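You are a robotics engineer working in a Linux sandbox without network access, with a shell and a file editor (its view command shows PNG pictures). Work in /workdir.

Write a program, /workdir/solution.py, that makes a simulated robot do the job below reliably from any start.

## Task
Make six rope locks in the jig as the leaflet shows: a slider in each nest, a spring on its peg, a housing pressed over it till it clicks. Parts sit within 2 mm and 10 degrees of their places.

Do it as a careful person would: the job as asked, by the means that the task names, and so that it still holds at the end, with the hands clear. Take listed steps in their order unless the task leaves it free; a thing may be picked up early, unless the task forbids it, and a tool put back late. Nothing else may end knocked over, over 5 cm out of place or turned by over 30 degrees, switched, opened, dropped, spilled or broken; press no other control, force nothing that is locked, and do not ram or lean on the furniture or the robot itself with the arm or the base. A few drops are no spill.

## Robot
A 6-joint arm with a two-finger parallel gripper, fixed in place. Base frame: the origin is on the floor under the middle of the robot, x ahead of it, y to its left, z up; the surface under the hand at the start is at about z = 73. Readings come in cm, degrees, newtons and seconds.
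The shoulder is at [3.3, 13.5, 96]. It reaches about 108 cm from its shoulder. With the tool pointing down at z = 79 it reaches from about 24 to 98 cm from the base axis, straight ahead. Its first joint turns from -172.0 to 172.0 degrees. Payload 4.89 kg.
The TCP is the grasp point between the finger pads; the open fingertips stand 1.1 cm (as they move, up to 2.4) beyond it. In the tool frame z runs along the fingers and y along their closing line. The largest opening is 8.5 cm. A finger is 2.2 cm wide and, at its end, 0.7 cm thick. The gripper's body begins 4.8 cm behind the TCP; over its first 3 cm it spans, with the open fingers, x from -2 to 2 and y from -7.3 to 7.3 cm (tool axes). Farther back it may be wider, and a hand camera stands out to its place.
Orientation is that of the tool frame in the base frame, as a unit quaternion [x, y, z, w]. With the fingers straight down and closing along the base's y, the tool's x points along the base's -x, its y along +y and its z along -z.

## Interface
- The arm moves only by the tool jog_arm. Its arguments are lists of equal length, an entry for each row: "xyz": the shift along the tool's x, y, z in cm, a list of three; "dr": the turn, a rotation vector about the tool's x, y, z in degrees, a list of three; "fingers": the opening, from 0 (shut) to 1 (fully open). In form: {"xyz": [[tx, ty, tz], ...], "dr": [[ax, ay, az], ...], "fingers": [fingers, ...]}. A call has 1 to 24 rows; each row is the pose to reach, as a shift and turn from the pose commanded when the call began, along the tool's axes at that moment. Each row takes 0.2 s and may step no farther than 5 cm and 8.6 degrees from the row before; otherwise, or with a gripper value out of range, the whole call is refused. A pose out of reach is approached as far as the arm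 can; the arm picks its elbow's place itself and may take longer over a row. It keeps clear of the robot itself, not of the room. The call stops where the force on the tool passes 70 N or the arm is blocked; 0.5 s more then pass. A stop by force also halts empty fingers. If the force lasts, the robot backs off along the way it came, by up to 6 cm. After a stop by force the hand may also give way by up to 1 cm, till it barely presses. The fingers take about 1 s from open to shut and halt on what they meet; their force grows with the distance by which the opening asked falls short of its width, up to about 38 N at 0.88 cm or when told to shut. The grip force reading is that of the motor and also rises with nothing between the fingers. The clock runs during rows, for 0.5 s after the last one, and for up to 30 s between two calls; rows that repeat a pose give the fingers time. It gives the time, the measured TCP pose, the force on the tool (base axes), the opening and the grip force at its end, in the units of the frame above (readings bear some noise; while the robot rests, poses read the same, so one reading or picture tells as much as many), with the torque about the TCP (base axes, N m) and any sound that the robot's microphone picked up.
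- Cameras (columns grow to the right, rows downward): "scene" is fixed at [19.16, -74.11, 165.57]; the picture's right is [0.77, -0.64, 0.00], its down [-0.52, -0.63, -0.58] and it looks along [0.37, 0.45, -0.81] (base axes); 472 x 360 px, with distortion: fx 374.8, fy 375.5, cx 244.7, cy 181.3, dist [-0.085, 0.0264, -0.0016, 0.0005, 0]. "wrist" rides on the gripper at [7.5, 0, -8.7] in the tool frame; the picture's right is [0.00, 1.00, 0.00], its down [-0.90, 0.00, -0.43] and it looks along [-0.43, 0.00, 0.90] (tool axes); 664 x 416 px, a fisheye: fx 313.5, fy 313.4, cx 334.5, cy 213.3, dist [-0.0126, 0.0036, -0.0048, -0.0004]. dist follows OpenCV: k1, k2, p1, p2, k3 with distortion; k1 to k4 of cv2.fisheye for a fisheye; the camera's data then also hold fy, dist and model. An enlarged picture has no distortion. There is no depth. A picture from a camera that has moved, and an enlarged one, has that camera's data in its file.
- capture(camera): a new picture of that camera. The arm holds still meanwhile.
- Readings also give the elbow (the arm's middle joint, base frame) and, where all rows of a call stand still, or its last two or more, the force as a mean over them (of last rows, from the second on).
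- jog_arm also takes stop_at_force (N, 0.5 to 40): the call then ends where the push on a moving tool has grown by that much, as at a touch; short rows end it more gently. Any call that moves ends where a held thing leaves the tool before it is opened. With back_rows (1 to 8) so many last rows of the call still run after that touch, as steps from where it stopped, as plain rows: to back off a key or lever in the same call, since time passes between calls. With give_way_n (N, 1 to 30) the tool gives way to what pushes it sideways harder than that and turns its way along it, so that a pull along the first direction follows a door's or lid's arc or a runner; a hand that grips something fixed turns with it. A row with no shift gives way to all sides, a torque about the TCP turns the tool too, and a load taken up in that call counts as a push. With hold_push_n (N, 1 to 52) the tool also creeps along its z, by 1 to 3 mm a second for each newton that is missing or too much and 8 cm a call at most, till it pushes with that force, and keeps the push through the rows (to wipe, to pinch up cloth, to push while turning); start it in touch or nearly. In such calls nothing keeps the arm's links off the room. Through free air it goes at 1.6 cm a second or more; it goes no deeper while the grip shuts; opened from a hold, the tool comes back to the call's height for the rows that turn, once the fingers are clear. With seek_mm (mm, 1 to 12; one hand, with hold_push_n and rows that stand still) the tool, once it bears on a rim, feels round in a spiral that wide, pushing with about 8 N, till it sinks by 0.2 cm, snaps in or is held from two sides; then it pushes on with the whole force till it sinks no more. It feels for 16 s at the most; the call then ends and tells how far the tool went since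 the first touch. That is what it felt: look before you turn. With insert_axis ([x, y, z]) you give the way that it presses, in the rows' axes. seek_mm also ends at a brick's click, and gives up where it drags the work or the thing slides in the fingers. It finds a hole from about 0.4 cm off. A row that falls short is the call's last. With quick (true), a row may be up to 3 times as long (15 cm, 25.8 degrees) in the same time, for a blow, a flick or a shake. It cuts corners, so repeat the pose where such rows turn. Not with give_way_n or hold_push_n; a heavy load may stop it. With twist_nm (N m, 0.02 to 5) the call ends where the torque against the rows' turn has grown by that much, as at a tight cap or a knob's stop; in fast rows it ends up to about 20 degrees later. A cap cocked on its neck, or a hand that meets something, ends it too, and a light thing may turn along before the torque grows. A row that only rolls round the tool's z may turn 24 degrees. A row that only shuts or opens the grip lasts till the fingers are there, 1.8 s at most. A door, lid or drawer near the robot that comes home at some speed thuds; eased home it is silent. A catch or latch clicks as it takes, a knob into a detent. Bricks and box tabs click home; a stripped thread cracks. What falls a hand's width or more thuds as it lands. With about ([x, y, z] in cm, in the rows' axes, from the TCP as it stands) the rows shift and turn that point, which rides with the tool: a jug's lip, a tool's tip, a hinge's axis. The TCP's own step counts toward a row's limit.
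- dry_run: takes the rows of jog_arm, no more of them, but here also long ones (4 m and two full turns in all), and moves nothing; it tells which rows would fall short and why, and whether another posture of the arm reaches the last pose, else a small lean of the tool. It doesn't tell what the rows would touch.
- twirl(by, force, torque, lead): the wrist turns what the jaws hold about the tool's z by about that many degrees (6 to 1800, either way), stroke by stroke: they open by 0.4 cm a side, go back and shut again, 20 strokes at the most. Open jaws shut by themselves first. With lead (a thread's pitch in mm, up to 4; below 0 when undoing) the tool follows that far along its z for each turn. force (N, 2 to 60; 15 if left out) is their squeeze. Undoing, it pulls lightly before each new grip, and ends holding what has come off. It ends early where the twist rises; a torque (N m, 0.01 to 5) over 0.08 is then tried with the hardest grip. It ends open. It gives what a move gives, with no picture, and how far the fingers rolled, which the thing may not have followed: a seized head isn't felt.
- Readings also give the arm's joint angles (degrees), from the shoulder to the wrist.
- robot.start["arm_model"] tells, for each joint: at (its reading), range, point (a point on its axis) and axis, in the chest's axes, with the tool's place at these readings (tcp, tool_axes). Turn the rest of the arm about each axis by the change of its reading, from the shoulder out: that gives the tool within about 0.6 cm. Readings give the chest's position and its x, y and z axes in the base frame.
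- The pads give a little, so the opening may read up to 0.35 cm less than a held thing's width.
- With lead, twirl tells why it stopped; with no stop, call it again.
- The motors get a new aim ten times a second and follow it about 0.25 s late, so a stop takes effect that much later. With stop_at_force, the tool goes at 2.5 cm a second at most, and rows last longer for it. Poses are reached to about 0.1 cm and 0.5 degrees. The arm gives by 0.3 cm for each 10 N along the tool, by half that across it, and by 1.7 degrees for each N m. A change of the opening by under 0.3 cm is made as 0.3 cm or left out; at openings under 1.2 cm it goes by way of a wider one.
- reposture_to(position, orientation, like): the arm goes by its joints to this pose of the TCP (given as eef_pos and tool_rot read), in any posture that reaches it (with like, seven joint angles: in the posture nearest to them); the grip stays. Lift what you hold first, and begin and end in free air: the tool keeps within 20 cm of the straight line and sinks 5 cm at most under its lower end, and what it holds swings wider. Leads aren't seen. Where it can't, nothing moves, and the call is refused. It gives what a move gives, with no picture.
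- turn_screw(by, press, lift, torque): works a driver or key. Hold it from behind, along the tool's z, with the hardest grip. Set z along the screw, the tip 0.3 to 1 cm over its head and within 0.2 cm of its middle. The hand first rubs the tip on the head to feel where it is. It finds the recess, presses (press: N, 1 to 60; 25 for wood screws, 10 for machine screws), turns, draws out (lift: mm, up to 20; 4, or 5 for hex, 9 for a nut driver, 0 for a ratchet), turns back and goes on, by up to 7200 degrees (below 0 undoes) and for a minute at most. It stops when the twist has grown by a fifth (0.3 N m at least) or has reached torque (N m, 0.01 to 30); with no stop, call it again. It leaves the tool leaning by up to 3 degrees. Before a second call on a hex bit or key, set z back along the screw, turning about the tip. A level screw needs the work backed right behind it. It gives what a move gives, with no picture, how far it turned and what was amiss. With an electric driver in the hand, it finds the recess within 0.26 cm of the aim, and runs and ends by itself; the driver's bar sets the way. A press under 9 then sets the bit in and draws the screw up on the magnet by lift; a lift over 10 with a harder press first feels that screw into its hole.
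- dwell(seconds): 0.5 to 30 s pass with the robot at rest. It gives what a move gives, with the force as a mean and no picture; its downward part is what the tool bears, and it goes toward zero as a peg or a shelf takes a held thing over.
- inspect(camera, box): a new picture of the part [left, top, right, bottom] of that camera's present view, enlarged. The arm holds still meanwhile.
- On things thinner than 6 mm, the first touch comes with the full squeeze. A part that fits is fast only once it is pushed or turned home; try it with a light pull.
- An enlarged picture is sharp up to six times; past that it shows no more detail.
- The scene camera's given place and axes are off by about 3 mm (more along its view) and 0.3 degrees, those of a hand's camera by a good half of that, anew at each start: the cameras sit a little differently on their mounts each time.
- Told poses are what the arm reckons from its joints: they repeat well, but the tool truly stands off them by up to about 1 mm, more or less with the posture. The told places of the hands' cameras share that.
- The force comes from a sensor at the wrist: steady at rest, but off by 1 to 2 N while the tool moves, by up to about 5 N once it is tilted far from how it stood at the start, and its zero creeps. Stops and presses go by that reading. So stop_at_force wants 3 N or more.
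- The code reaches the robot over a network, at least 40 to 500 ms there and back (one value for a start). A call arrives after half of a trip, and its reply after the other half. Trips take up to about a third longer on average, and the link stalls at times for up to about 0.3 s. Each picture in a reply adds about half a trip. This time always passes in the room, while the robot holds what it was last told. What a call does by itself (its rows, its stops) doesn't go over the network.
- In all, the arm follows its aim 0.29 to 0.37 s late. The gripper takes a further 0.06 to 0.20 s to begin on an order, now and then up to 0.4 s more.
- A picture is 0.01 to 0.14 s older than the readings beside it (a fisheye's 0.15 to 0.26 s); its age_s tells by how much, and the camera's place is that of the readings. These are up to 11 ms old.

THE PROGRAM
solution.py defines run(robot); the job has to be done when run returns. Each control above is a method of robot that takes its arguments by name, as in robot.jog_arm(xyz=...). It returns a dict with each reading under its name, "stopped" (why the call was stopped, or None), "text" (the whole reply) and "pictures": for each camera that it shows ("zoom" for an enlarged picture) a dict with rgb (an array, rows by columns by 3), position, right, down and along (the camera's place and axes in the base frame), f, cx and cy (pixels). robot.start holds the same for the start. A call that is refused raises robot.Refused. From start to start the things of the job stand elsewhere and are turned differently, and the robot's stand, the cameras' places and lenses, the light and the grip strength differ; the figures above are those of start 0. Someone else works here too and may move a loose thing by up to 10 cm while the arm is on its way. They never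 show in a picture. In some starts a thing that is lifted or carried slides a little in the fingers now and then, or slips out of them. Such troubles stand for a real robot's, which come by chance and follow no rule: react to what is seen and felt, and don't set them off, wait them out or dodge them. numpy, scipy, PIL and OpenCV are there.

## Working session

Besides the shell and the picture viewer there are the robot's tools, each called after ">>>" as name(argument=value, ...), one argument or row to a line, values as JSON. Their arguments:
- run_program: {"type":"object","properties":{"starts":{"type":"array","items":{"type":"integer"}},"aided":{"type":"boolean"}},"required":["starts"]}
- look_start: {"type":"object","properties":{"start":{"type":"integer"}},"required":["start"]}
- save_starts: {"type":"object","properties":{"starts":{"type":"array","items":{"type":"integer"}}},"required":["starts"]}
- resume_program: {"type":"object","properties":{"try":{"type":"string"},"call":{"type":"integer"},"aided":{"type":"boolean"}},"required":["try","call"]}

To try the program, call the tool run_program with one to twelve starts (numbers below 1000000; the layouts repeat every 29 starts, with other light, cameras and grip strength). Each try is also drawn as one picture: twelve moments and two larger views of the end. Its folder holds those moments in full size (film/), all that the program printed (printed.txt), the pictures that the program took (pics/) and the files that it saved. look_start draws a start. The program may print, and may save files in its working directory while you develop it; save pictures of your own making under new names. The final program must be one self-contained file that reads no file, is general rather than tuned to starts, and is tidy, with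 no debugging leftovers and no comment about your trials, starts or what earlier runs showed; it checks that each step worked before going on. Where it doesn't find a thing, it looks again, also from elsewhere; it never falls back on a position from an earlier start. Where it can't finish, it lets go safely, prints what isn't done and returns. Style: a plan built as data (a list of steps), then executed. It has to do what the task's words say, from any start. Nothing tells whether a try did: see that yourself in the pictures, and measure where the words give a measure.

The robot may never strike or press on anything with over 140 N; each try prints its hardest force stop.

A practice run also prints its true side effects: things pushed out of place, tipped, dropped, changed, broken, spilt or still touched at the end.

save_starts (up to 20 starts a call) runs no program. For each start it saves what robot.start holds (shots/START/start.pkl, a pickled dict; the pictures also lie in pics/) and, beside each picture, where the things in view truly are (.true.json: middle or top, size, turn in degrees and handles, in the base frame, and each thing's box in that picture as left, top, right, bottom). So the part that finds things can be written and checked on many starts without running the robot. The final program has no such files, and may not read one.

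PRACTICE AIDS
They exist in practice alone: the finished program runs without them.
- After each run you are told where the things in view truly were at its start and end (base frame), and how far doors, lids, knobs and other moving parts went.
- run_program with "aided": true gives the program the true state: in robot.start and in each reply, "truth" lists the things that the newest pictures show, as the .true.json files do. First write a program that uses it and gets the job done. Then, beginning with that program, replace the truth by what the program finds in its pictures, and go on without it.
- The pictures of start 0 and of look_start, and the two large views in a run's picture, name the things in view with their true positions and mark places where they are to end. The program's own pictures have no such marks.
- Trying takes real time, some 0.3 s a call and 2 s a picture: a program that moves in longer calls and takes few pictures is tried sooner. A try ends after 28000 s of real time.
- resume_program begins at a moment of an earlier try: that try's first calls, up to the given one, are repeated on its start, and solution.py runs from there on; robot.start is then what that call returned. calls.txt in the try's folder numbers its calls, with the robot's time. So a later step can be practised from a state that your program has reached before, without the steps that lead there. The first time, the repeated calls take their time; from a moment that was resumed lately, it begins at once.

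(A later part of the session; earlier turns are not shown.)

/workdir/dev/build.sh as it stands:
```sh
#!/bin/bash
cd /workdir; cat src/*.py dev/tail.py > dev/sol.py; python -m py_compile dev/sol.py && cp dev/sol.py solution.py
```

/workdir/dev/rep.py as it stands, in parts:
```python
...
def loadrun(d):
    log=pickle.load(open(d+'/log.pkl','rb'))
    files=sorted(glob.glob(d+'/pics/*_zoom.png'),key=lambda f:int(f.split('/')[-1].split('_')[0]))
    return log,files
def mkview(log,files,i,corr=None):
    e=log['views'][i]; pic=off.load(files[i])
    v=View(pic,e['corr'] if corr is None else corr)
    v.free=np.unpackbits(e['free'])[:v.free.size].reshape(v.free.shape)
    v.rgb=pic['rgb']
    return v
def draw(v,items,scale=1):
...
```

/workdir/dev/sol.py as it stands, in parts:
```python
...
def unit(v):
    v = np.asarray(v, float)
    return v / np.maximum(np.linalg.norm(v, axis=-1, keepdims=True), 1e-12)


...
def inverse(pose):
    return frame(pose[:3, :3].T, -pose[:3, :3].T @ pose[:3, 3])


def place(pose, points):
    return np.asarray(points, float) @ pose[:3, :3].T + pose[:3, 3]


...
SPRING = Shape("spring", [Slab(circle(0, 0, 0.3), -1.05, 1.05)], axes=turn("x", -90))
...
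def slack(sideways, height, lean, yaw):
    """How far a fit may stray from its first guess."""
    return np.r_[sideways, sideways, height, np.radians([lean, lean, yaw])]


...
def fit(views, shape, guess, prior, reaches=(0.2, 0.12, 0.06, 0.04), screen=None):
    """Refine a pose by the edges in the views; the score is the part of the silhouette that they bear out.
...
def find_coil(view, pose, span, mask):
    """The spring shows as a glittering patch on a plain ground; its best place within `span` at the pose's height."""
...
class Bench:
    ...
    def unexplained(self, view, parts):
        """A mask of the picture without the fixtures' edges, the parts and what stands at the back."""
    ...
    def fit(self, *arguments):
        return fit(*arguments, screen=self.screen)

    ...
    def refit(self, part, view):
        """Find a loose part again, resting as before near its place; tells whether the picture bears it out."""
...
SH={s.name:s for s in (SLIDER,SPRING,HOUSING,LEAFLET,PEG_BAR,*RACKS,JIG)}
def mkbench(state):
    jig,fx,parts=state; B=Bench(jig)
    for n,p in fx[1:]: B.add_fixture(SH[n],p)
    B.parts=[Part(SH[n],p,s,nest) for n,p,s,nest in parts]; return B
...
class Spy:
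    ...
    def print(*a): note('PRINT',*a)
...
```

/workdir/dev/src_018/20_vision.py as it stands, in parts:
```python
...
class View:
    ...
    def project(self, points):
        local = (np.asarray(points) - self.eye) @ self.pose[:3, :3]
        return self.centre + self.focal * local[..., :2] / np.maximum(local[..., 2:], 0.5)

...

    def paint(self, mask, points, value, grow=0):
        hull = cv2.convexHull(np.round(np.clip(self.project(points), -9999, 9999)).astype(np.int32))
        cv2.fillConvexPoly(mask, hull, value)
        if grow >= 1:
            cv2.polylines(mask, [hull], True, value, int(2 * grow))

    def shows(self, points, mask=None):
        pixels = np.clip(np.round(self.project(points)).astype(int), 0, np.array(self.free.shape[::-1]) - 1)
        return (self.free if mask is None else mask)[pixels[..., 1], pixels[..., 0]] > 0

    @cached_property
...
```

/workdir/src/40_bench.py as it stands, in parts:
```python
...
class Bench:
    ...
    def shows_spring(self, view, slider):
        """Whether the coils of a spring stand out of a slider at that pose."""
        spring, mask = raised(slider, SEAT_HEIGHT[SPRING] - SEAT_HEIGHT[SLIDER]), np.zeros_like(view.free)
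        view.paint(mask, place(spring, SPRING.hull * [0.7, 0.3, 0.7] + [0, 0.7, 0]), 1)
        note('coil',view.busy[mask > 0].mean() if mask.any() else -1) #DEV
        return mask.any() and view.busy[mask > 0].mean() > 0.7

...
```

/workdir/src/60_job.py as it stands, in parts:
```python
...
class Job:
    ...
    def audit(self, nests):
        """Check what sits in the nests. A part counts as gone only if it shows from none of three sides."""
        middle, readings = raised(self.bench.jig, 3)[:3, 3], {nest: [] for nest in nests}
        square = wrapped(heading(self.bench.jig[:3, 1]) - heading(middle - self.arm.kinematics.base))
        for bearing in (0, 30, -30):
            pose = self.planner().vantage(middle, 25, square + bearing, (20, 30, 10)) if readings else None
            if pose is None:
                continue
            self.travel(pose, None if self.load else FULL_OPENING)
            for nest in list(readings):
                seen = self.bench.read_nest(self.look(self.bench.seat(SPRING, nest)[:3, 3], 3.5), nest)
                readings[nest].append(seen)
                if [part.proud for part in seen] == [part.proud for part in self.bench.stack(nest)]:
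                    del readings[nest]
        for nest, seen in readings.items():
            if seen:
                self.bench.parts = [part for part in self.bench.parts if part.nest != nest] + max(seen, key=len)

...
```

View /workdir/dev/o.png

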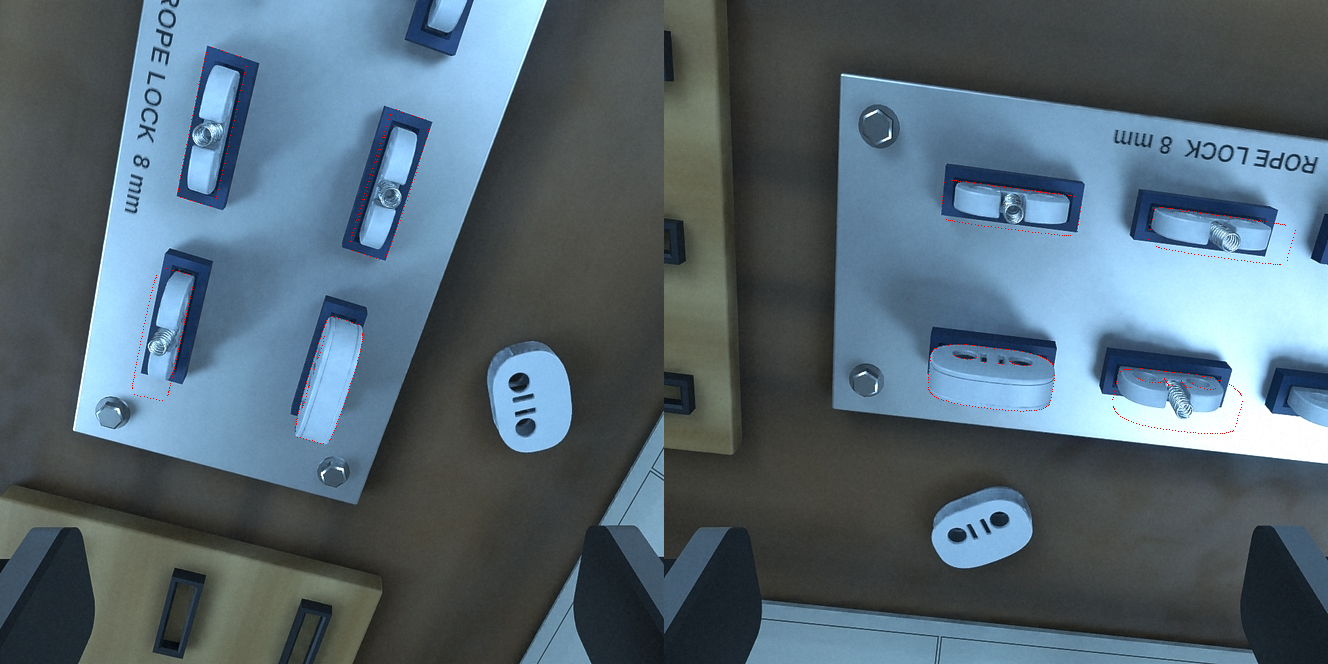

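```bash
cd /workdir; sed -i 's/SPRING.hull \* \[0.7, 0.3, 0.7\] + \[0, 0.7, 0\]/SPRING.hull * [0.8, 0.1, 0.8] + [0, 0.95, 0]/' src/40_bench.py; sed -i 's/square + bearing, (20, 30, 10))/square + bearing, (20, 30, 40))/' src/60_job.py; bash dev/build.sh
```

```text
(no output)
```

>>> run_program(
  starts=[1,2,3],
  aided=true,
)

```text
start 1: the program ran to its end; ended at 1057 s after 503 calls; force stops 0; side effects: none; picture: runs/019_start1/film.png
truly, at the start (base frame, cm): rope lock slider middle [63.2, -25.2, 75.3], turned -122.0 degrees; rope lock spring middle [57.2, -66.7, 74.0], turned 71.0 degrees; rope lock slider middle [46.9, -55.8, 74.3], turned 7.0 degrees; rope lock spring middle [77.8, -67.2, 74.0], turned -71.0 degrees; rope lock slider middle [74.8, -33.8, 74.3], turned -58.0 degrees; rope lock spring middle [53.5, -37.0, 74.0], turned -157.0 degrees; rope lock slider middle [60.8, -32.4, 75.3], turned -178.0 degrees; rope lock spring middle [61.6, -68.9, 74.0], turned 174.0 degrees; rope lock slider middle [50.3, -52.3, 74.3], turned -40.0 degrees; rope lock spring middle [61.8, -29.3, 75.0], turned 81.0 degrees; rope lock slider middle [60.4, -56.4, 75.5], turned 94.0 degrees; rope lock spring middle [78.8, -57.5, 74.0], turned -148.0 degrees; rope lock housing middle [48.5, -30.1, 73.6], turned 25.0 degrees; rope lock housing middle [68.3, 2.4, 73.6], turned -92.0 degrees; rope lock housing middle [63.2, 9.9, 73.6], turned -90.0 degrees; rope lock housing middle [72.5, -18.2, 73.6], turned -145.0 degrees
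truly, at the end (base frame, cm): rope lock spring middle [65.8, -22.7, 76.4], turned 70.0 degrees; rope lock slider middle [60.2, -22.6, 75.3], turned 90.0 degrees; rope lock spring middle [60.2, -22.5, 76.4], turned -27.0 degrees; rope lock slider middle [65.8, -22.7, 75.3], turned -90.0 degrees; rope lock housing middle [65.8, -35.5, 76.3], turned 90.0 degrees; rope lock housing middle [60.2, -22.6, 76.3], turned 90.0 degrees; rope lock housing middle [60.2, -35.4, 76.3], turned 90.0 degrees; rope lock housing middle [65.8, -28.9, 76.3], turned 90.0 degrees; rope lock housing middle [65.8, -22.7, 76.3], turned -90.0 degrees; rope lock housing middle [60.2, -28.9, 76.3], turned -90.0 degrees; housing rack middle [63.0, -6.5, 73.9], turned -90.0 degrees; slider rack middle [63.4, -51.7, 73.9], turned -98.0 degrees; rope lock leaflet middle [90.7, -30.1, 86.3], turned -91.0 degrees; spring rack middle [62.5, -63.8, 73.9], turned -90.0 degrees
2 setbacks;  902s c503 v110 PRINT Six rope locks are assembled.

start 2: the program ran to its end; ended at 2457 s after 923 calls; force stops 0; side effects: none; picture: runs/019_start2/film.png
truly, at the start (base frame, cm): rope lock slider middle [60.1, -22.8, 73.3], turned -14.0 degrees; rope lock slider middle [54.9, -59.1, 74.3], turned 60.0 degrees; rope lock slider middle [60.3, -26.5, 74.3], turned 1.0 degrees; rope lock slider middle [54.6, -72.1, 74.3], turned 15.0 degrees; rope lock slider middle [68.1, -42.6, 73.6], turned 3.0 degrees; rope lock slider middle [50.8, -61.3, 74.3], turned 95.0 degrees; rope lock housing middle [59.8, 9.3, 73.6], turned 135.0 degrees; rope lock housing middle [54.9, -20.9, 73.6], turned 104.0 degrees; rope lock housing middle [67.5, -22.5, 74.6], turned 88.0 degrees; rope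 lock housing middle [54.4, -14.2, 73.6], turned 139.0 degrees; rope lock housing middle [55.7, -29.7, 73.6], turned -95.0 degrees; rope lock housing middle [73.3, 8.1, 73.6], turned 110.0 degrees; slider rack middle [66.9, -50.6, 73.9], turned -85.0 degrees; housing rack middle [68.0, -6.5, 73.9], turned -90.0 degrees; rope lock leaflet middle [90.9, -30.3, 86.3], turned -85.0 degrees
truly, at the end (base frame, cm): rope lock slider middle [65.2, -29.0, 75.3], turned 90.0 degrees; rope lock spring middle [70.8, -29.0, 76.4], turned -113.0 degrees; rope lock slider middle [70.8, -29.0, 75.3], turned 90.0 degrees; rope lock spring middle [65.2, -29.0, 76.4], turned 84.0 degrees; rope lock spring middle [70.8, -22.5, 76.4], turned 150.0 degrees; rope lock slider middle [65.2, -35.4, 75.3], turned 90.0 degrees; rope lock spring middle [65.1, -22.6, 76.4], turned -121.0 degrees; rope lock slider middle [65.2, -22.6, 75.3], turned 90.0 degrees; rope lock slider middle [70.8, -22.6, 75.3], turned 90.0 degrees; rope lock spring middle [65.2, -35.3, 76.4], turned 20.0 degrees; rope lock housing middle [59.8, 9.3, 73.6], turned 135.0 degrees; rope lock housing middle [54.9, -20.9, 73.6], turned 104.0 degrees; rope lock housing middle [67.5, -22.5, 74.6], turned 88.0 degrees; rope lock housing middle [54.4, -14.2, 73.6], turned 139.0 degrees; rope lock housing middle [70.8, -35.4, 76.3], turned 90.0 degrees; rope lock housing middle [73.3, 8.1, 73.6], turned 110.0 degrees
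69 setbacks; 1834s c923 v333 PRINT Not fitted: housing 2, housing 3, housing 4, housing 5, housing 6

start 3: the program ran to its end; ended at 1093 s after 504 calls; force stops 0; side effects: none; picture: runs/019_start3/film.png
truly, at the start (base frame, cm): rope lock slider middle [109.1, 1.8, 74.3], turned 110.0 degrees; rope lock slider middle [66.1, 14.9, 74.3], turned -135.0 degrees; rope lock slider middle [72.9, 40.6, 74.3], turned 103.0 degrees; rope lock slider middle [68.9, 6.6, 74.3], turned -119.0 degrees; rope lock slider middle [109.9, 6.8, 74.3], turned -98.0 degrees; rope lock slider middle [90.4, 2.6, 75.5], turned 152.0 degrees; rope lock spring middle [74.5, 21.6, 75.0], turned -80.0 degrees; rope lock housing middle [44.2, 18.9, 73.6], turned 97.0 degrees; rope lock housing middle [70.0, 12.8, 73.6], turned -47.0 degrees; rope lock housing middle [82.7, 31.2, 73.6], turned 100.0 degrees; rope lock housing middle [41.4, 37.5, 73.6], turned -67.0 degrees; rope lock housing middle [78.7, 26.7, 74.3], turned 101.0 degrees; rope lock housing middle [63.8, 32.5, 74.6], turned -38.0 degrees
truly, at the end (base frame, cm): rope lock slider middle [65.6, 26.6, 75.3], turned 135.0 degrees; rope lock spring middle [65.6, 26.6, 76.4], turned -89.0 degrees; rope lock spring middle [69.5, 30.6, 76.4], turned 64.0 degrees; rope lock slider middle [69.5, 30.6, 75.3], turned -45.0 degrees; rope lock housing middle [74.1, 26.1, 76.3], turned 135.0 degrees; rope lock housing middle [78.7, 21.5, 76.3], turned -45.0 degrees; rope lock housing middle [65.6, 26.6, 76.3], turned 135.0 degrees; rope lock housing middle [69.5, 30.6, 76.3], turned -45.0 degrees; rope lock housing middle [74.7, 17.5, 76.3], turned 135.0 degrees; rope lock housing middle [70.2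, 22.0, 76.3], turned 135.0 degrees; housing rack middle [56.2, 40.0, 73.9], turned -45.0 degrees; slider rack middle [88.4, 6.8, 73.9], turned -48.0 degrees; rope lock leaflet middle [91.1, 43.1, 86.3], turned -45.0 degrees; spring rack middle [96.9, -0.7, 73.9], turned -45.0 degrees
1 setbacks;  910s c504 v110 PRINT Six rope locks are assembled.
```

```bash
cd /workdir; ls runs | tail -4; for s in 1 3; do echo == $s; grep -E "PRINT|SOUND|CRASH|read|press|parts" runs/019_start$s/notes.txt | cut -c1-190; done; echo == 2; grep -E "PRINT|SOUND|CRASH|step|parts" runs/019_start2/notes.txt | cut -c1-150 | head -50
```

```text
018_start0
019_start1
019_start2
019_start3
== 1
  19s c13 v5 step find the parts
  85s c34 v15 parts sl0.87 sl0.74 ho0.89 ho0.87 sl0.77 ho0.93 ho0.87 ho0.82 sl0.88 sl0.81 sl0.86 ho0.74 sp0.58 sp0.79 sp0.86 sp0.83 sp0.82 sp0.78
 210s c103 v33 PRINT fit slider 5: the move ended early: stopped in row 8: the held thing left the tool; the commanded pose is now the measured one
 525s c291 v73 press 26.10 -0.04 True
 586s c325 v78 press 11.30 -0.00 True
 603s c336 v80 PRINT fit housing 3: the move ended early: stopped in row 8: the held thing left the tool; the commanded pose is now the measured one
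 664s c368 v86 press 14.10 -0.03 True
 723s c400 v91 press 20.50 -0.05 True
 806s c445 v97 press 20.00 -0.05 True
 888s c491 v103 press 21.30 0.01 True
 897s c497 v105 read 0 0.22 0.94 0.08
 898s c498 v106 read 1 0.17 0.92 0.06
 898s c499 v107 read 2 0.18 0.96 0.06
 899s c500 v108 read 3 0.35 0.93 0.09
 900s c501 v109 read 4 0.22 0.91 0.08
 901s c502 v110 read 5 0.38 0.96 0.10
 902s c503 v110 PRINT Six rope locks are assembled.
== 3
  20s c13 v5 step find the parts
  92s c34 v15 parts ho0.88 sl0.79 ho0.85 ho0.84 ho0.82 sl0.78 sl0.81 sl0.76 sl0.85 sl0.84 ho0.79 ho0.66 sp0.61 sp0.57 sp0.57 sp0.83 sp0.84 sp0.88
 263s c129 v35 PRINT fit slider 5: the slider is not as it was seen before
 557s c304 v75 press 18.50 -0.00 True
 613s c335 v80 press 19.80 -0.02 True
 671s c367 v85 press 24.90 -0.02 True
 747s c409 v91 press 24.70 -0.01 True
 823s c451 v97 press 19.50 -0.02 True
 896s c492 v103 press 18.30 -0.02 True
 904s c498 v105 read 0 0.24 0.91 0.07
 905s c499 v106 read 1 0.18 0.91 0.08
 906s c500 v107 read 2 0.22 0.93 0.03
 907s c501 v108 read 3 0.38 0.91 0.10
 908s c502 v109 read 4 0.22 0.89 0.10
 909s c503 v110 read 5 0.38 0.95 0.07
 910s c504 v110 PRINT Six rope locks are assembled.
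== 2
   0s c0 v-1 step find the jig
  20s c13 v5 step find the parts
  88s c34 v15 parts sl0.84 sl0.85 ho0.78 ho0.94 ho0.76 sl0.52 sl0.78 sl0.88 sl0.79 ho0.89 ho0.90 ho0.80 sp0.75 sp0.78 sp0.79 sp0.80 sp0.74 sp0.70
  88s c34 v15 step fit slider 1
 126s c49 v19 step fit slider 2
 150s c64 v23 step fit slider 3
 174s c79 v27 step fit slider 4
 199s c94 v31 step fit slider 5
 262s c132 v37 step fit slider 6
 266s c132 v37 PRINT fit slider 6: there is no way to take the slider
 279s c137 v39 PRINT fit slider 6: there is no way to take the slider
 291s c142 v41 PRINT fit slider 6: there is no way to take the slider
 302s c147 v43 PRINT fit slider 6: there is no way to take the slider
 314s c152 v45 PRINT fit slider 6: there is no way to take the slider
 325s c157 v47 PRINT fit slider 6: there is no way to take the slider
 337s c162 v49 PRINT fit slider 6: there is no way to take the slider
 351s c167 v51 PRINT fit slider 6: there is no way to take the slider
 364s c172 v53 PRINT fit slider 6: there is no way to take the slider
 441s c215 v61 step fit spring 1
 471s c233 v65 step fit spring 2
 494s c248 v69 step fit spring 3
 517s c263 v73 step fit spring 4
 563s c289 v78 step fit spring 5
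 608s c315 v83 step fit spring 6
 652s c341 v88 step fit housing 1
 712s c373 v93 step fit housing 2
 716s c375 v94 PRINT fit housing 2: the housing is not as it was seen before
 734s c383 v97 PRINT fit housing 2: the housing is not as it was seen before
 751s c391 v100 PRINT fit housing 2: the housing is not as it was seen before
 769s c399 v103 PRINT fit housing 2: the housing is not as it was seen before
 789s c407 v106 PRINT fit housing 2: the housing is not as it was seen before
 809s c415 v109 PRINT fit housing 2: the housing is not as it was seen before
 827s c423 v112 PRINT fit housing 2: the housing is not as it was seen before
 844s c431 v115 PRINT fit housing 2: the housing is not as it was seen before
 861s c439 v118 PRINT fit housing 2: the housing is not as it was seen before
 877s c447 v121 PRINT fit housing 2: the housing is not as it was seen before
 877s c447 v121 step fit housing 3
 894s c455 v124 PRINT fit housing 3: the housing is not as it was seen before
 913s c463 v127 PRINT fit housing 3: the housing is not as it was seen before
 931s c471 v130 PRINT fit housing 3: the housing is not as it was seen before
 949s c479 v133 PRINT fit housing 3: the housing is not as it was seen before
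 965s c487 v136 PRINT fit housing 3: the housing is not as it was seen before
 983s c495 v139 PRINT fit housing 3: the housing is not as it was seen before
1000s c503 v142 PRINT fit housing 3: the housing is not as it was seen before
1018s c511 v145 PRINT fit housing 3: the housing is not as it was seen before
1035s c519 v148 PRINT fit housing 3: the housing is not as it was seen before
1052s c527 v151 PRINT fit housing 3: the housing is not as it was seen before
1052s c527 v151 step fit housing 4
1070s c535 v154 PRINT fit housing 4: the housing is not as it was seen before
1088s c543 v157 PRINT fit housing 4: the housing is not as it was seen before
```

```bash
cd /workdir; grep -E "refit" runs/019_start2/notes.txt | sed -n '14,26p' | cut -c1-100; cd dev; cat > v5.py <<'E'
from rep import *
log,files=loadrun('/workdir/runs/019_start2')
ims=[]
for i in (38,39,52,53,94,95):
    v=mkview(log,files,i); e=log['views'][i]
    st=log['views'][i+1]['state'] if i in (39,53) else log['views'][i+2]['state'] if i in (38,52,95) else e['state']
    items=[(SH[n],p,(0,0,255),f'{n[:2]}{s:.2f}') for n,p,s,nest in st[2] if nest is None and np.linalg.norm(p[:2,3]-e['point'][:2])<12]
    print(i,e['tag'],e['point'],[(it[3],it[1][:3,3],it[1][:3,1],it[1][:3,2]) for it in items if np.linalg.norm(it[1][:2,3]-e['point'][:2])<2])
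    ims.append(cv2.resize(draw(v,items,1),(560,560)))
cv2.imwrite('o.png',np.vstack([np.hstack(ims[:3]),np.hstack(ims[3:])]))
for c,t in log['truth']:
    if c in (134,376): print(c,[(x['name'][10:13],x['centre'],x['yaw'],x['tilt']) for x in t if 'rope' in x['name'] and x['centre'][2] not in (75.3,76.4)])
E
python v5.py
```

```text
 497s c250 v70 refit spring 0.86 1.00 0.04
 522s c265 v74 refit spring 0.80 1.00 0.05
 522s c265 v74 refit spring 0.83 1.00 0.15
 541s c276 v75 refit spring 0.86 1.00 0.07
 568s c291 v79 refit spring 0.84 1.00 0.03
 586s c302 v80 refit spring 0.87 1.00 0.05
 611s c317 v84 refit spring 0.81 1.00 0.04
 630s c328 v85 refit spring 0.86 1.00 0.06
 656s c343 v89 refit housing 0.99 1.00 0.03
 680s c355 v90 refit housing 0.98 1.00 0.04
 716s c375 v94 refit housing 0.06 1.00 1.01
 734s c383 v97 refit housing 0.06 1.00 0.99
 751s c391 v100 refit housing 0.08 1.00 0.92
38 tour [ 68.05 -42.63  74.04] [('sl0.77', array([ 68.03, -42.65,  73.59]), array([ 0.06, -0.96,  0.27]), array([-0.03,  0.27,  0.96]))]
39 tour [ 68.05 -42.63  74.04] [('sl0.77', array([ 68.03, -42.65,  73.59]), array([ 0.06, -0.96,  0.27]), array([-0.03,  0.27,  0.96]))]
52 tour [ 68.12 -42.68  74.04] [('sl0.77', array([ 68.04, -42.66,  73.59]), array([ 0.06, -0.96,  0.28]), array([-0.03,  0.28,  0.96]))]
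53 tour [ 68.12 -42.68  74.04] [('sl0.77', array([ 68.04, -42.66,  73.59]), array([ 0.06, -0.96,  0.28]), array([-0.03,  0.28,  0.96]))]
94 take [ 54.9  -20.93  73.59] [('ho0.90', array([ 54.9 , -20.93,  73.59]), array([ 0.97,  0.23, -0.  ]), array([0., 0., 1.]))]
95 tour [ 54.9  -20.93  74.04] [('ho0.93', array([ 54.92, -20.95,  73.59]), array([ 0.97,  0.23, -0.  ]), array([0., 0., 1.]))]
134 [('sli', [68.1, -42.6, 73.6], 3.0, 75), ('hou', [59.8, 9.3, 73.6], 135.0, 90), ('hou', [54.9, -20.9, 73.6], 104.0, 90), ('hou', [67.5, -22.5, 74.6], 88.0, 90), ('hou', [54.4, -14.2, 73.6], 139.0, 90), ('hou', [55.7, -29.7, 73.6], -95.0, 90), ('hou', [73.3, 8.1, 73.6], 110.0, 90), ('lea', [90.9, -30.3, 86.3], -85.0, 0)]
376 [('hou', [59.8, 9.3, 73.6], 135.0, 90), ('hou', [54.9, -20.9, 73.6], 104.0, 90), ('hou', [67.5, -22.5, 74.6], 88.0, 90), ('hou', [54.4, -14.2, 73.6], 139.0, 90), ('hou', [70.8, -35.4, 76.3], 90.0, 0), ('hou', [73.3, 8.1, 73.6], 110.0, 90), ('lea', [90.9, -30.3, 86.3], -85.0, 0)]
```

View /workdir/dev/o.png

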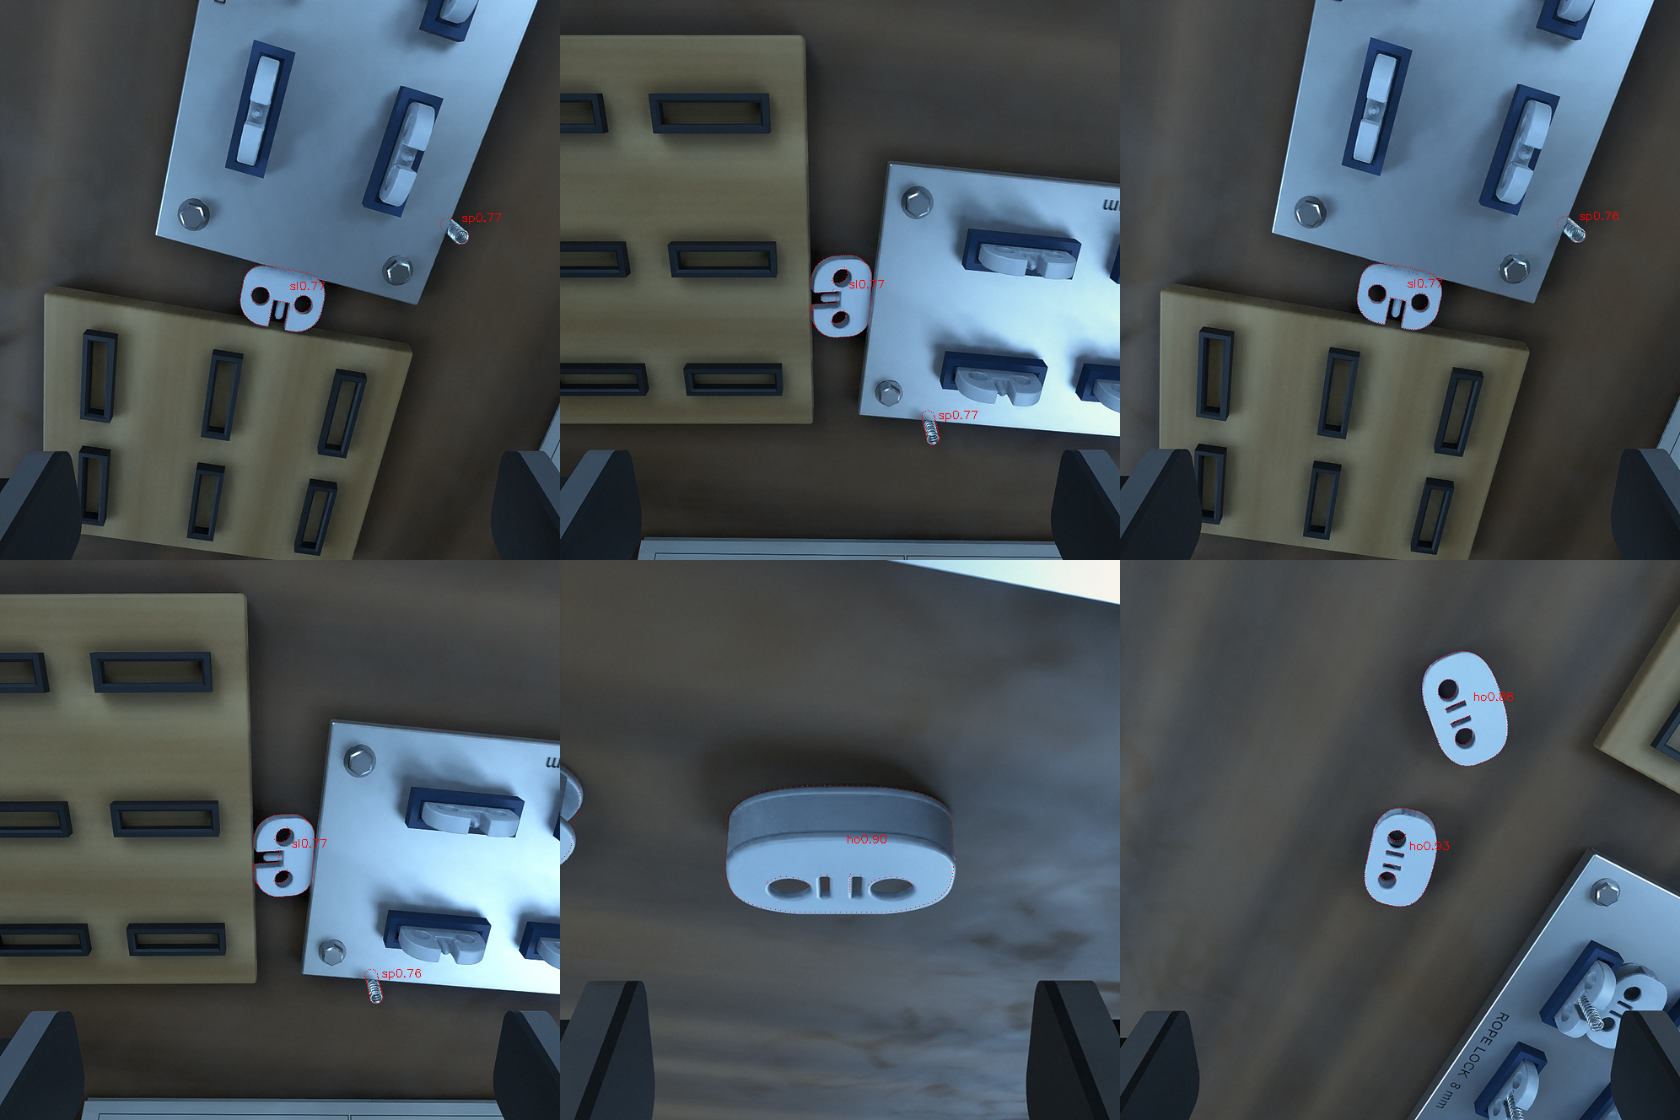

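```bash
cd /workdir/dev; cat > v5.py <<'E'
from rep import *
log,files=loadrun('/workdir/runs/019_start2')
i=94; v=mkview(log,files,i); e=log['views'][i]; B=mkbench(e['state'])
p=min(B.parts,key=lambda p:np.linalg.norm(p.centre-e['point']))
m=B.unexplained(v,[o for o in B.parts if o is not p]); print('mask mean',m.mean(), 'refit',B.refit(p,v))
for s,pose in B.fixtures:
    d=place(inverse(v.pose),place(pose,s.hull))[:,2]; print(s.name,d.min(),d.max())
E
python v5.py; cd ..; python - <<'E'
def sub(f,a,b):
    s=open(f).read(); assert s.count(a)==1,(f,a,s.count(a)); open(f,'w').write(s.replace(a,b))
sub('src/20_vision.py','''    def paint(self, mask, points, value, grow=0):
        hull =''','''    def paint(self, mask, points, value, grow=0):
        """Fill the outline of the convex body of these points, as far as it lies before the camera."""
        depth = (points - self.eye) @ self.pose[:3, 2] - 2.0
        before, behind = depth > 0, depth <= 0
        if not before.any():
            return
        share = (depth[before, None] / (depth[before, None] - depth[behind]))[..., None]
        cuts = points[before, None] * (1 - share) + points[behind] * share
        points = np.vstack([points[before], cuts.reshape(-1, 3)])
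        hull =''')
sub('src/20_vision.py',"np.clip(self.project(points), -9999, 9999)","self.project(points)")
E
bash dev/build.sh; cd dev; python v5.py
```

```text
mask mean 0.0 refit False
jig 0.6462104261814403 15.96758646234133
leaflet -30.02940285377875 0.2635823514499407
housing rack -4.781607887955673 12.34752842236692
slider rack 5.445249639512895 21.74172938151908
peg bar 5.923391524132114 24.63788967341486
mask mean 0.865294763390913 refit True
jig 0.6462104261814403 15.96758646234133
leaflet -30.02940285377875 0.2635823514499407
housing rack -4.781607887955673 12.34752842236692
slider rack 5.445249639512895 21.74172938151908
peg bar 5.923391524132114 24.63788967341486
```

```bash
cd /workdir/dev; cat > hold.py <<'E'
from rep import *
import sys
ims=[]
for run in sys.argv[1:]:
    log,files=loadrun('/workdir/runs/'+run); T=dict(log.get('truth',[]))
    for i,e in enumerate(log['views']):
        if e['tag']!='check_hold': continue
        v=mkview(log,files,i); n,hold=e['load']; pose=e['tool']@hold; sh=SH[n]
        t=[x for x in T.get(e['call'],[]) if n in x['name'] and 'rope' in x['name']]
        t=min(t,key=lambda x:np.linalg.norm(x['centre']-pose[:3,3])) if t else None
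        d=e['tool'][:3,:3].T@(t['centre']-pose[:3,3]) if t else None
        if sh is SPRING: f=find_coil(v,pose,0.7,v.free)
        else: f=fit([v],sh,pose,slack(0.3,0.3,2,2),(0.5,0.3,0.15,0.08,0.05))
        m=e['tool'][:3,:3].T@(f.pose[:3,3]-pose[:3,3])
        ray=unit(pose[:3,3]-v.eye); perp=np.cross(e['tool'][:3,1],ray)
        print(run[-2:],i,n[:2],'truth',d,t and t['tilt'],'fit %.2f %.2f'%(f.score,f.share),m,'perp %.2f'%(perp@(f.pose[:3,3]-pose[:3,3])),'true perp %.2f'%(perp@(t['centre']-pose[:3,3])) if t else '')
        if len(ims)<18: ims.append(cv2.resize(draw(v,[(sh,pose),(sh,f.pose,(0,255,0))]),(500,500),interpolation=cv2.INTER_AREA))
ims=[ims[k] for k in (0,3,6,9,12,15)]
cv2.imwrite('o.png',np.vstack([np.hstack(ims[:3]),np.hstack(ims[3:])]))
E
python hold.py 019_start1 019_start2 019_start3
```

```text
t1 18 sl truth [-0.08 -0.06 -0.08] 1 fit 0.94 0.39 [ 0.04  0.02 -0.05] perp -0.00 true perp -0.11
t1 22 sl truth [-0.03  0.02 -0.03] 0 fit 0.91 0.37 [ 0.02  0.03 -0.01] perp 0.01 true perp -0.04
t1 26 sl truth [-0.04 -0.04 -0.05] 0 fit 0.91 0.39 [ 0.02  0.03 -0.03] perp -0.00 true perp -0.06
t1 30 sl truth [-0.08 -0.01 -0.1 ] 1 fit 0.93 0.37 [ 0.04  0.01 -0.03] perp 0.01 true perp -0.13
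t1 38 sl truth [-0.06 -0.07 -0.04] 0 fit 0.94 0.39 [ 0.03  0.04 -0.07] perp -0.02 true perp -0.07
t1 42 sl truth [-0.09 -0.03 -0.05] 0 fit 0.77 0.41 [-0.05  0.05  0.1 ] perp 0.01 true perp -0.10
t1 46 sp truth [-0.01 -0.1  -0.05] 0 fit 0.63 0.76 [-0.03  0.04  0.  ] perp -0.03 true perp -0.04
t1 50 sp truth [ 0.04 -0.01 -0.02] 1 fit 0.65 0.74 [ 0.06  0.08 -0.  ] perp 0.05 true perp 0.02
t1 54 sp truth [ 0.04 -0.05  0.01] 1 fit 0.65 0.79 [ 0.    0.05 -0.  ] perp 0.00 true perp 0.03
t1 58 sp truth [ 0.02 -0.04 -0.09] 0 fit 0.61 0.77 [ 0.01  0.06 -0.  ] perp 0.01 true perp -0.04
t1 63 sp truth [-0.01 -0.03  0.02] 1 fit 0.57 0.76 [-0.05  0.06  0.  ] perp -0.04 true perp 0.00
t1 68 sp truth [-0.05 -0.01  0.  ] 0 fit 0.56 0.76 [-0.05  0.05  0.  ] perp -0.04 true perp -0.04
t1 73 ho truth [-0.11  0.   -0.14] 0 fit 0.79 0.41 [-0.08  0.02  0.  ] perp -0.06 true perp -0.16
t1 78 ho truth [-0.04 -0.01 -0.1 ] 0 fit 0.80 0.43 [-0.02  0.01 -0.02] perp -0.03 true perp -0.09
t1 86 ho truth [-6.31 -0.07  3.63] 0 fit 0.75 0.72 [-0.59  0.16  1.14] perp 0.13 true perp -3.25
t1 91 ho truth [ 0.02 -0.06 -0.05] 1 fit 0.90 0.43 [ 0.04  0.05 -0.03] perp 0.01 true perp -0.00
t1 97 ho truth [0.02 5.55 3.72] 0 fit 0.58 0.52 [-0.04  0.16  0.15] perp 0.05 true perp 2.07
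t1 103 ho truth [-0.08  0.02 -0.01] 0 fit 0.71 0.52 [-0.08  0.15  0.16] perp 0.02 true perp -0.07
t2 18 sl truth [0.05 0.06 0.05] 1 fit 0.93 0.37 [ 0.01 -0.   -0.02] perp 0.00 true perp 0.07
t2 22 sl truth [ 0.11 -0.02  0.06] 0 fit 0.89 0.42 [-0.09 -0.01  0.22] perp 0.05 true perp 0.13
t2 26 sl truth [0.09 0.02 0.02] 0 fit 0.92 0.37 [ 0.02 -0.01 -0.01] perp 0.01 true perp 0.09
t2 30 sl truth [ 0.12 -0.01 -0.05] 0 fit 0.94 0.38 [ 0.01  0.   -0.09] perp -0.05 true perp 0.07
t2 36 sl truth [ 0.09 -0.04  0.04] 1 fit 0.95 0.39 [ 0.01 -0.03 -0.02] perp -0.00 true perp 0.09
t2 60 sl truth [0.08 0.03 0.07] 0 fit 0.91 0.38 [-0.05  0.    0.03] perp -0.02 true perp 0.10
t2 64 sp truth [ 0.02  0.08 -0.05] 1 fit 0.67 0.67 [-0.1   0.02 -0.  ] perp -0.08 true perp -0.01
t2 68 sp truth [0.05 0.11 0.04] 1 fit 0.66 0.73 [-0.01  0.    0.  ] perp -0.01 true perp 0.07
t2 72 sp truth [0.03 0.14 0.07] 1 fit 0.64 0.77 [ 0.02  0.06 -0.  ] perp 0.02 true perp 0.07
t2 77 sp truth [-0.    0.07  0.05] 1 fit 0.59 0.64 [-0.04  0.01 -0.  ] perp -0.04 true perp 0.03
t2 82 sp truth [0.03 0.12 0.06] 1 fit 0.55 0.79 [0.08 0.04 0.  ] perp 0.07 true perp 0.05
t2 87 sp truth [0.03 0.09 0.07] 1 fit 0.56 0.65 [ 0.09 -0.03  0.  ] perp 0.07 true perp 0.06
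t2 92 ho truth [ 0.09 -0.01  0.06] 0 fit 0.88 0.41 [-0.07  0.    0.04] perp -0.04 true perp 0.11
t3 19 sl truth [ 0.07 -0.04  0.08] 1 fit 0.98 0.33 [ 0.06  0.03 -0.06] perp 0.02 true perp 0.10
t3 23 sl truth [ 0.06 -0.02  0.08] 0 fit 0.89 0.39 [ 0.03 -0.01 -0.07] perp -0.01 true perp 0.10
t3 27 sl truth [0.   0.   0.08] 0 fit 0.87 0.38 [-0.02 -0.01 -0.05] perp -0.04 true perp 0.05
t3 32 sl truth [-0.22  0.02  0.06] 0 fit 0.89 0.37 [-0.18  0.02 -0.06] perp -0.19 true perp -0.15
t3 40 sl truth [0.03 0.03 0.13] 0 fit 0.91 0.33 [ 0.02  0.04 -0.07] perp -0.02 true perp 0.10
t3 45 sl truth [ 0.01 -0.03  0.08] 1 fit 0.87 0.36 [ 0.02  0.05 -0.05] perp -0.01 true perp 0.05
t3 49 sp truth [0.09 0.05 0.12] 1 fit 0.59 0.73 [0.11 0.03 0.  ] perp 0.09 true perp 0.14
t3 53 sp truth [-0.02  0.04  0.05] 1 fit 0.62 0.71 [-0.08 -0.01  0.  ] perp -0.06 true perp 0.01
t3 57 sp truth [ 0.08 -0.04  0.02] 1 fit 0.64 0.65 [ 0.03  0.01 -0.  ] perp 0.03 true perp 0.08
t3 61 sp truth [-0.01  0.04  0.05] 1 fit 0.59 0.65 [-0.12 -0.    0.  ] perp -0.10 true perp 0.02
t3 65 sp truth [ 0.09 -0.02  0.12] 1 fit 0.54 0.71 [0.08 0.   0.  ] perp 0.06 true perp 0.14
t3 70 sp truth [0.1  0.03 0.08] 1 fit 0.56 0.73 [0.07 0.04 0.  ] perp 0.06 true perp 0.13
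t3 75 ho truth [ 0.05 -0.02  0.13] 0 fit 0.75 0.49 [-0.03  0.06  0.05] perp 0.00 true perp 0.11
t3 80 ho truth [-0.   -0.    0.08] 0 fit 0.45 0.51 [-0.03  0.13  0.06] perp 0.01 true perp 0.04
t3 85 ho truth [0.02 0.03 0.07] 0 fit 0.85 0.48 [-0.09  0.08  0.12] perp -0.01 true perp 0.05
t3 91 ho truth [ 0.05 -0.    0.1 ] 1 fit 0.94 0.43 [-0.06  0.03  0.02] perp -0.04 true perp 0.09
t3 97 ho truth [0.   0.01 0.04] 0 fit 0.81 0.42 [-0.15  0.01  0.08] perp -0.08 true perp 0.03
t3 103 ho truth [0.05 0.02 0.12] 1 fit 0.71 0.50 [-0.51  0.08  1.03] perp 0.14 true perp 0.10
```

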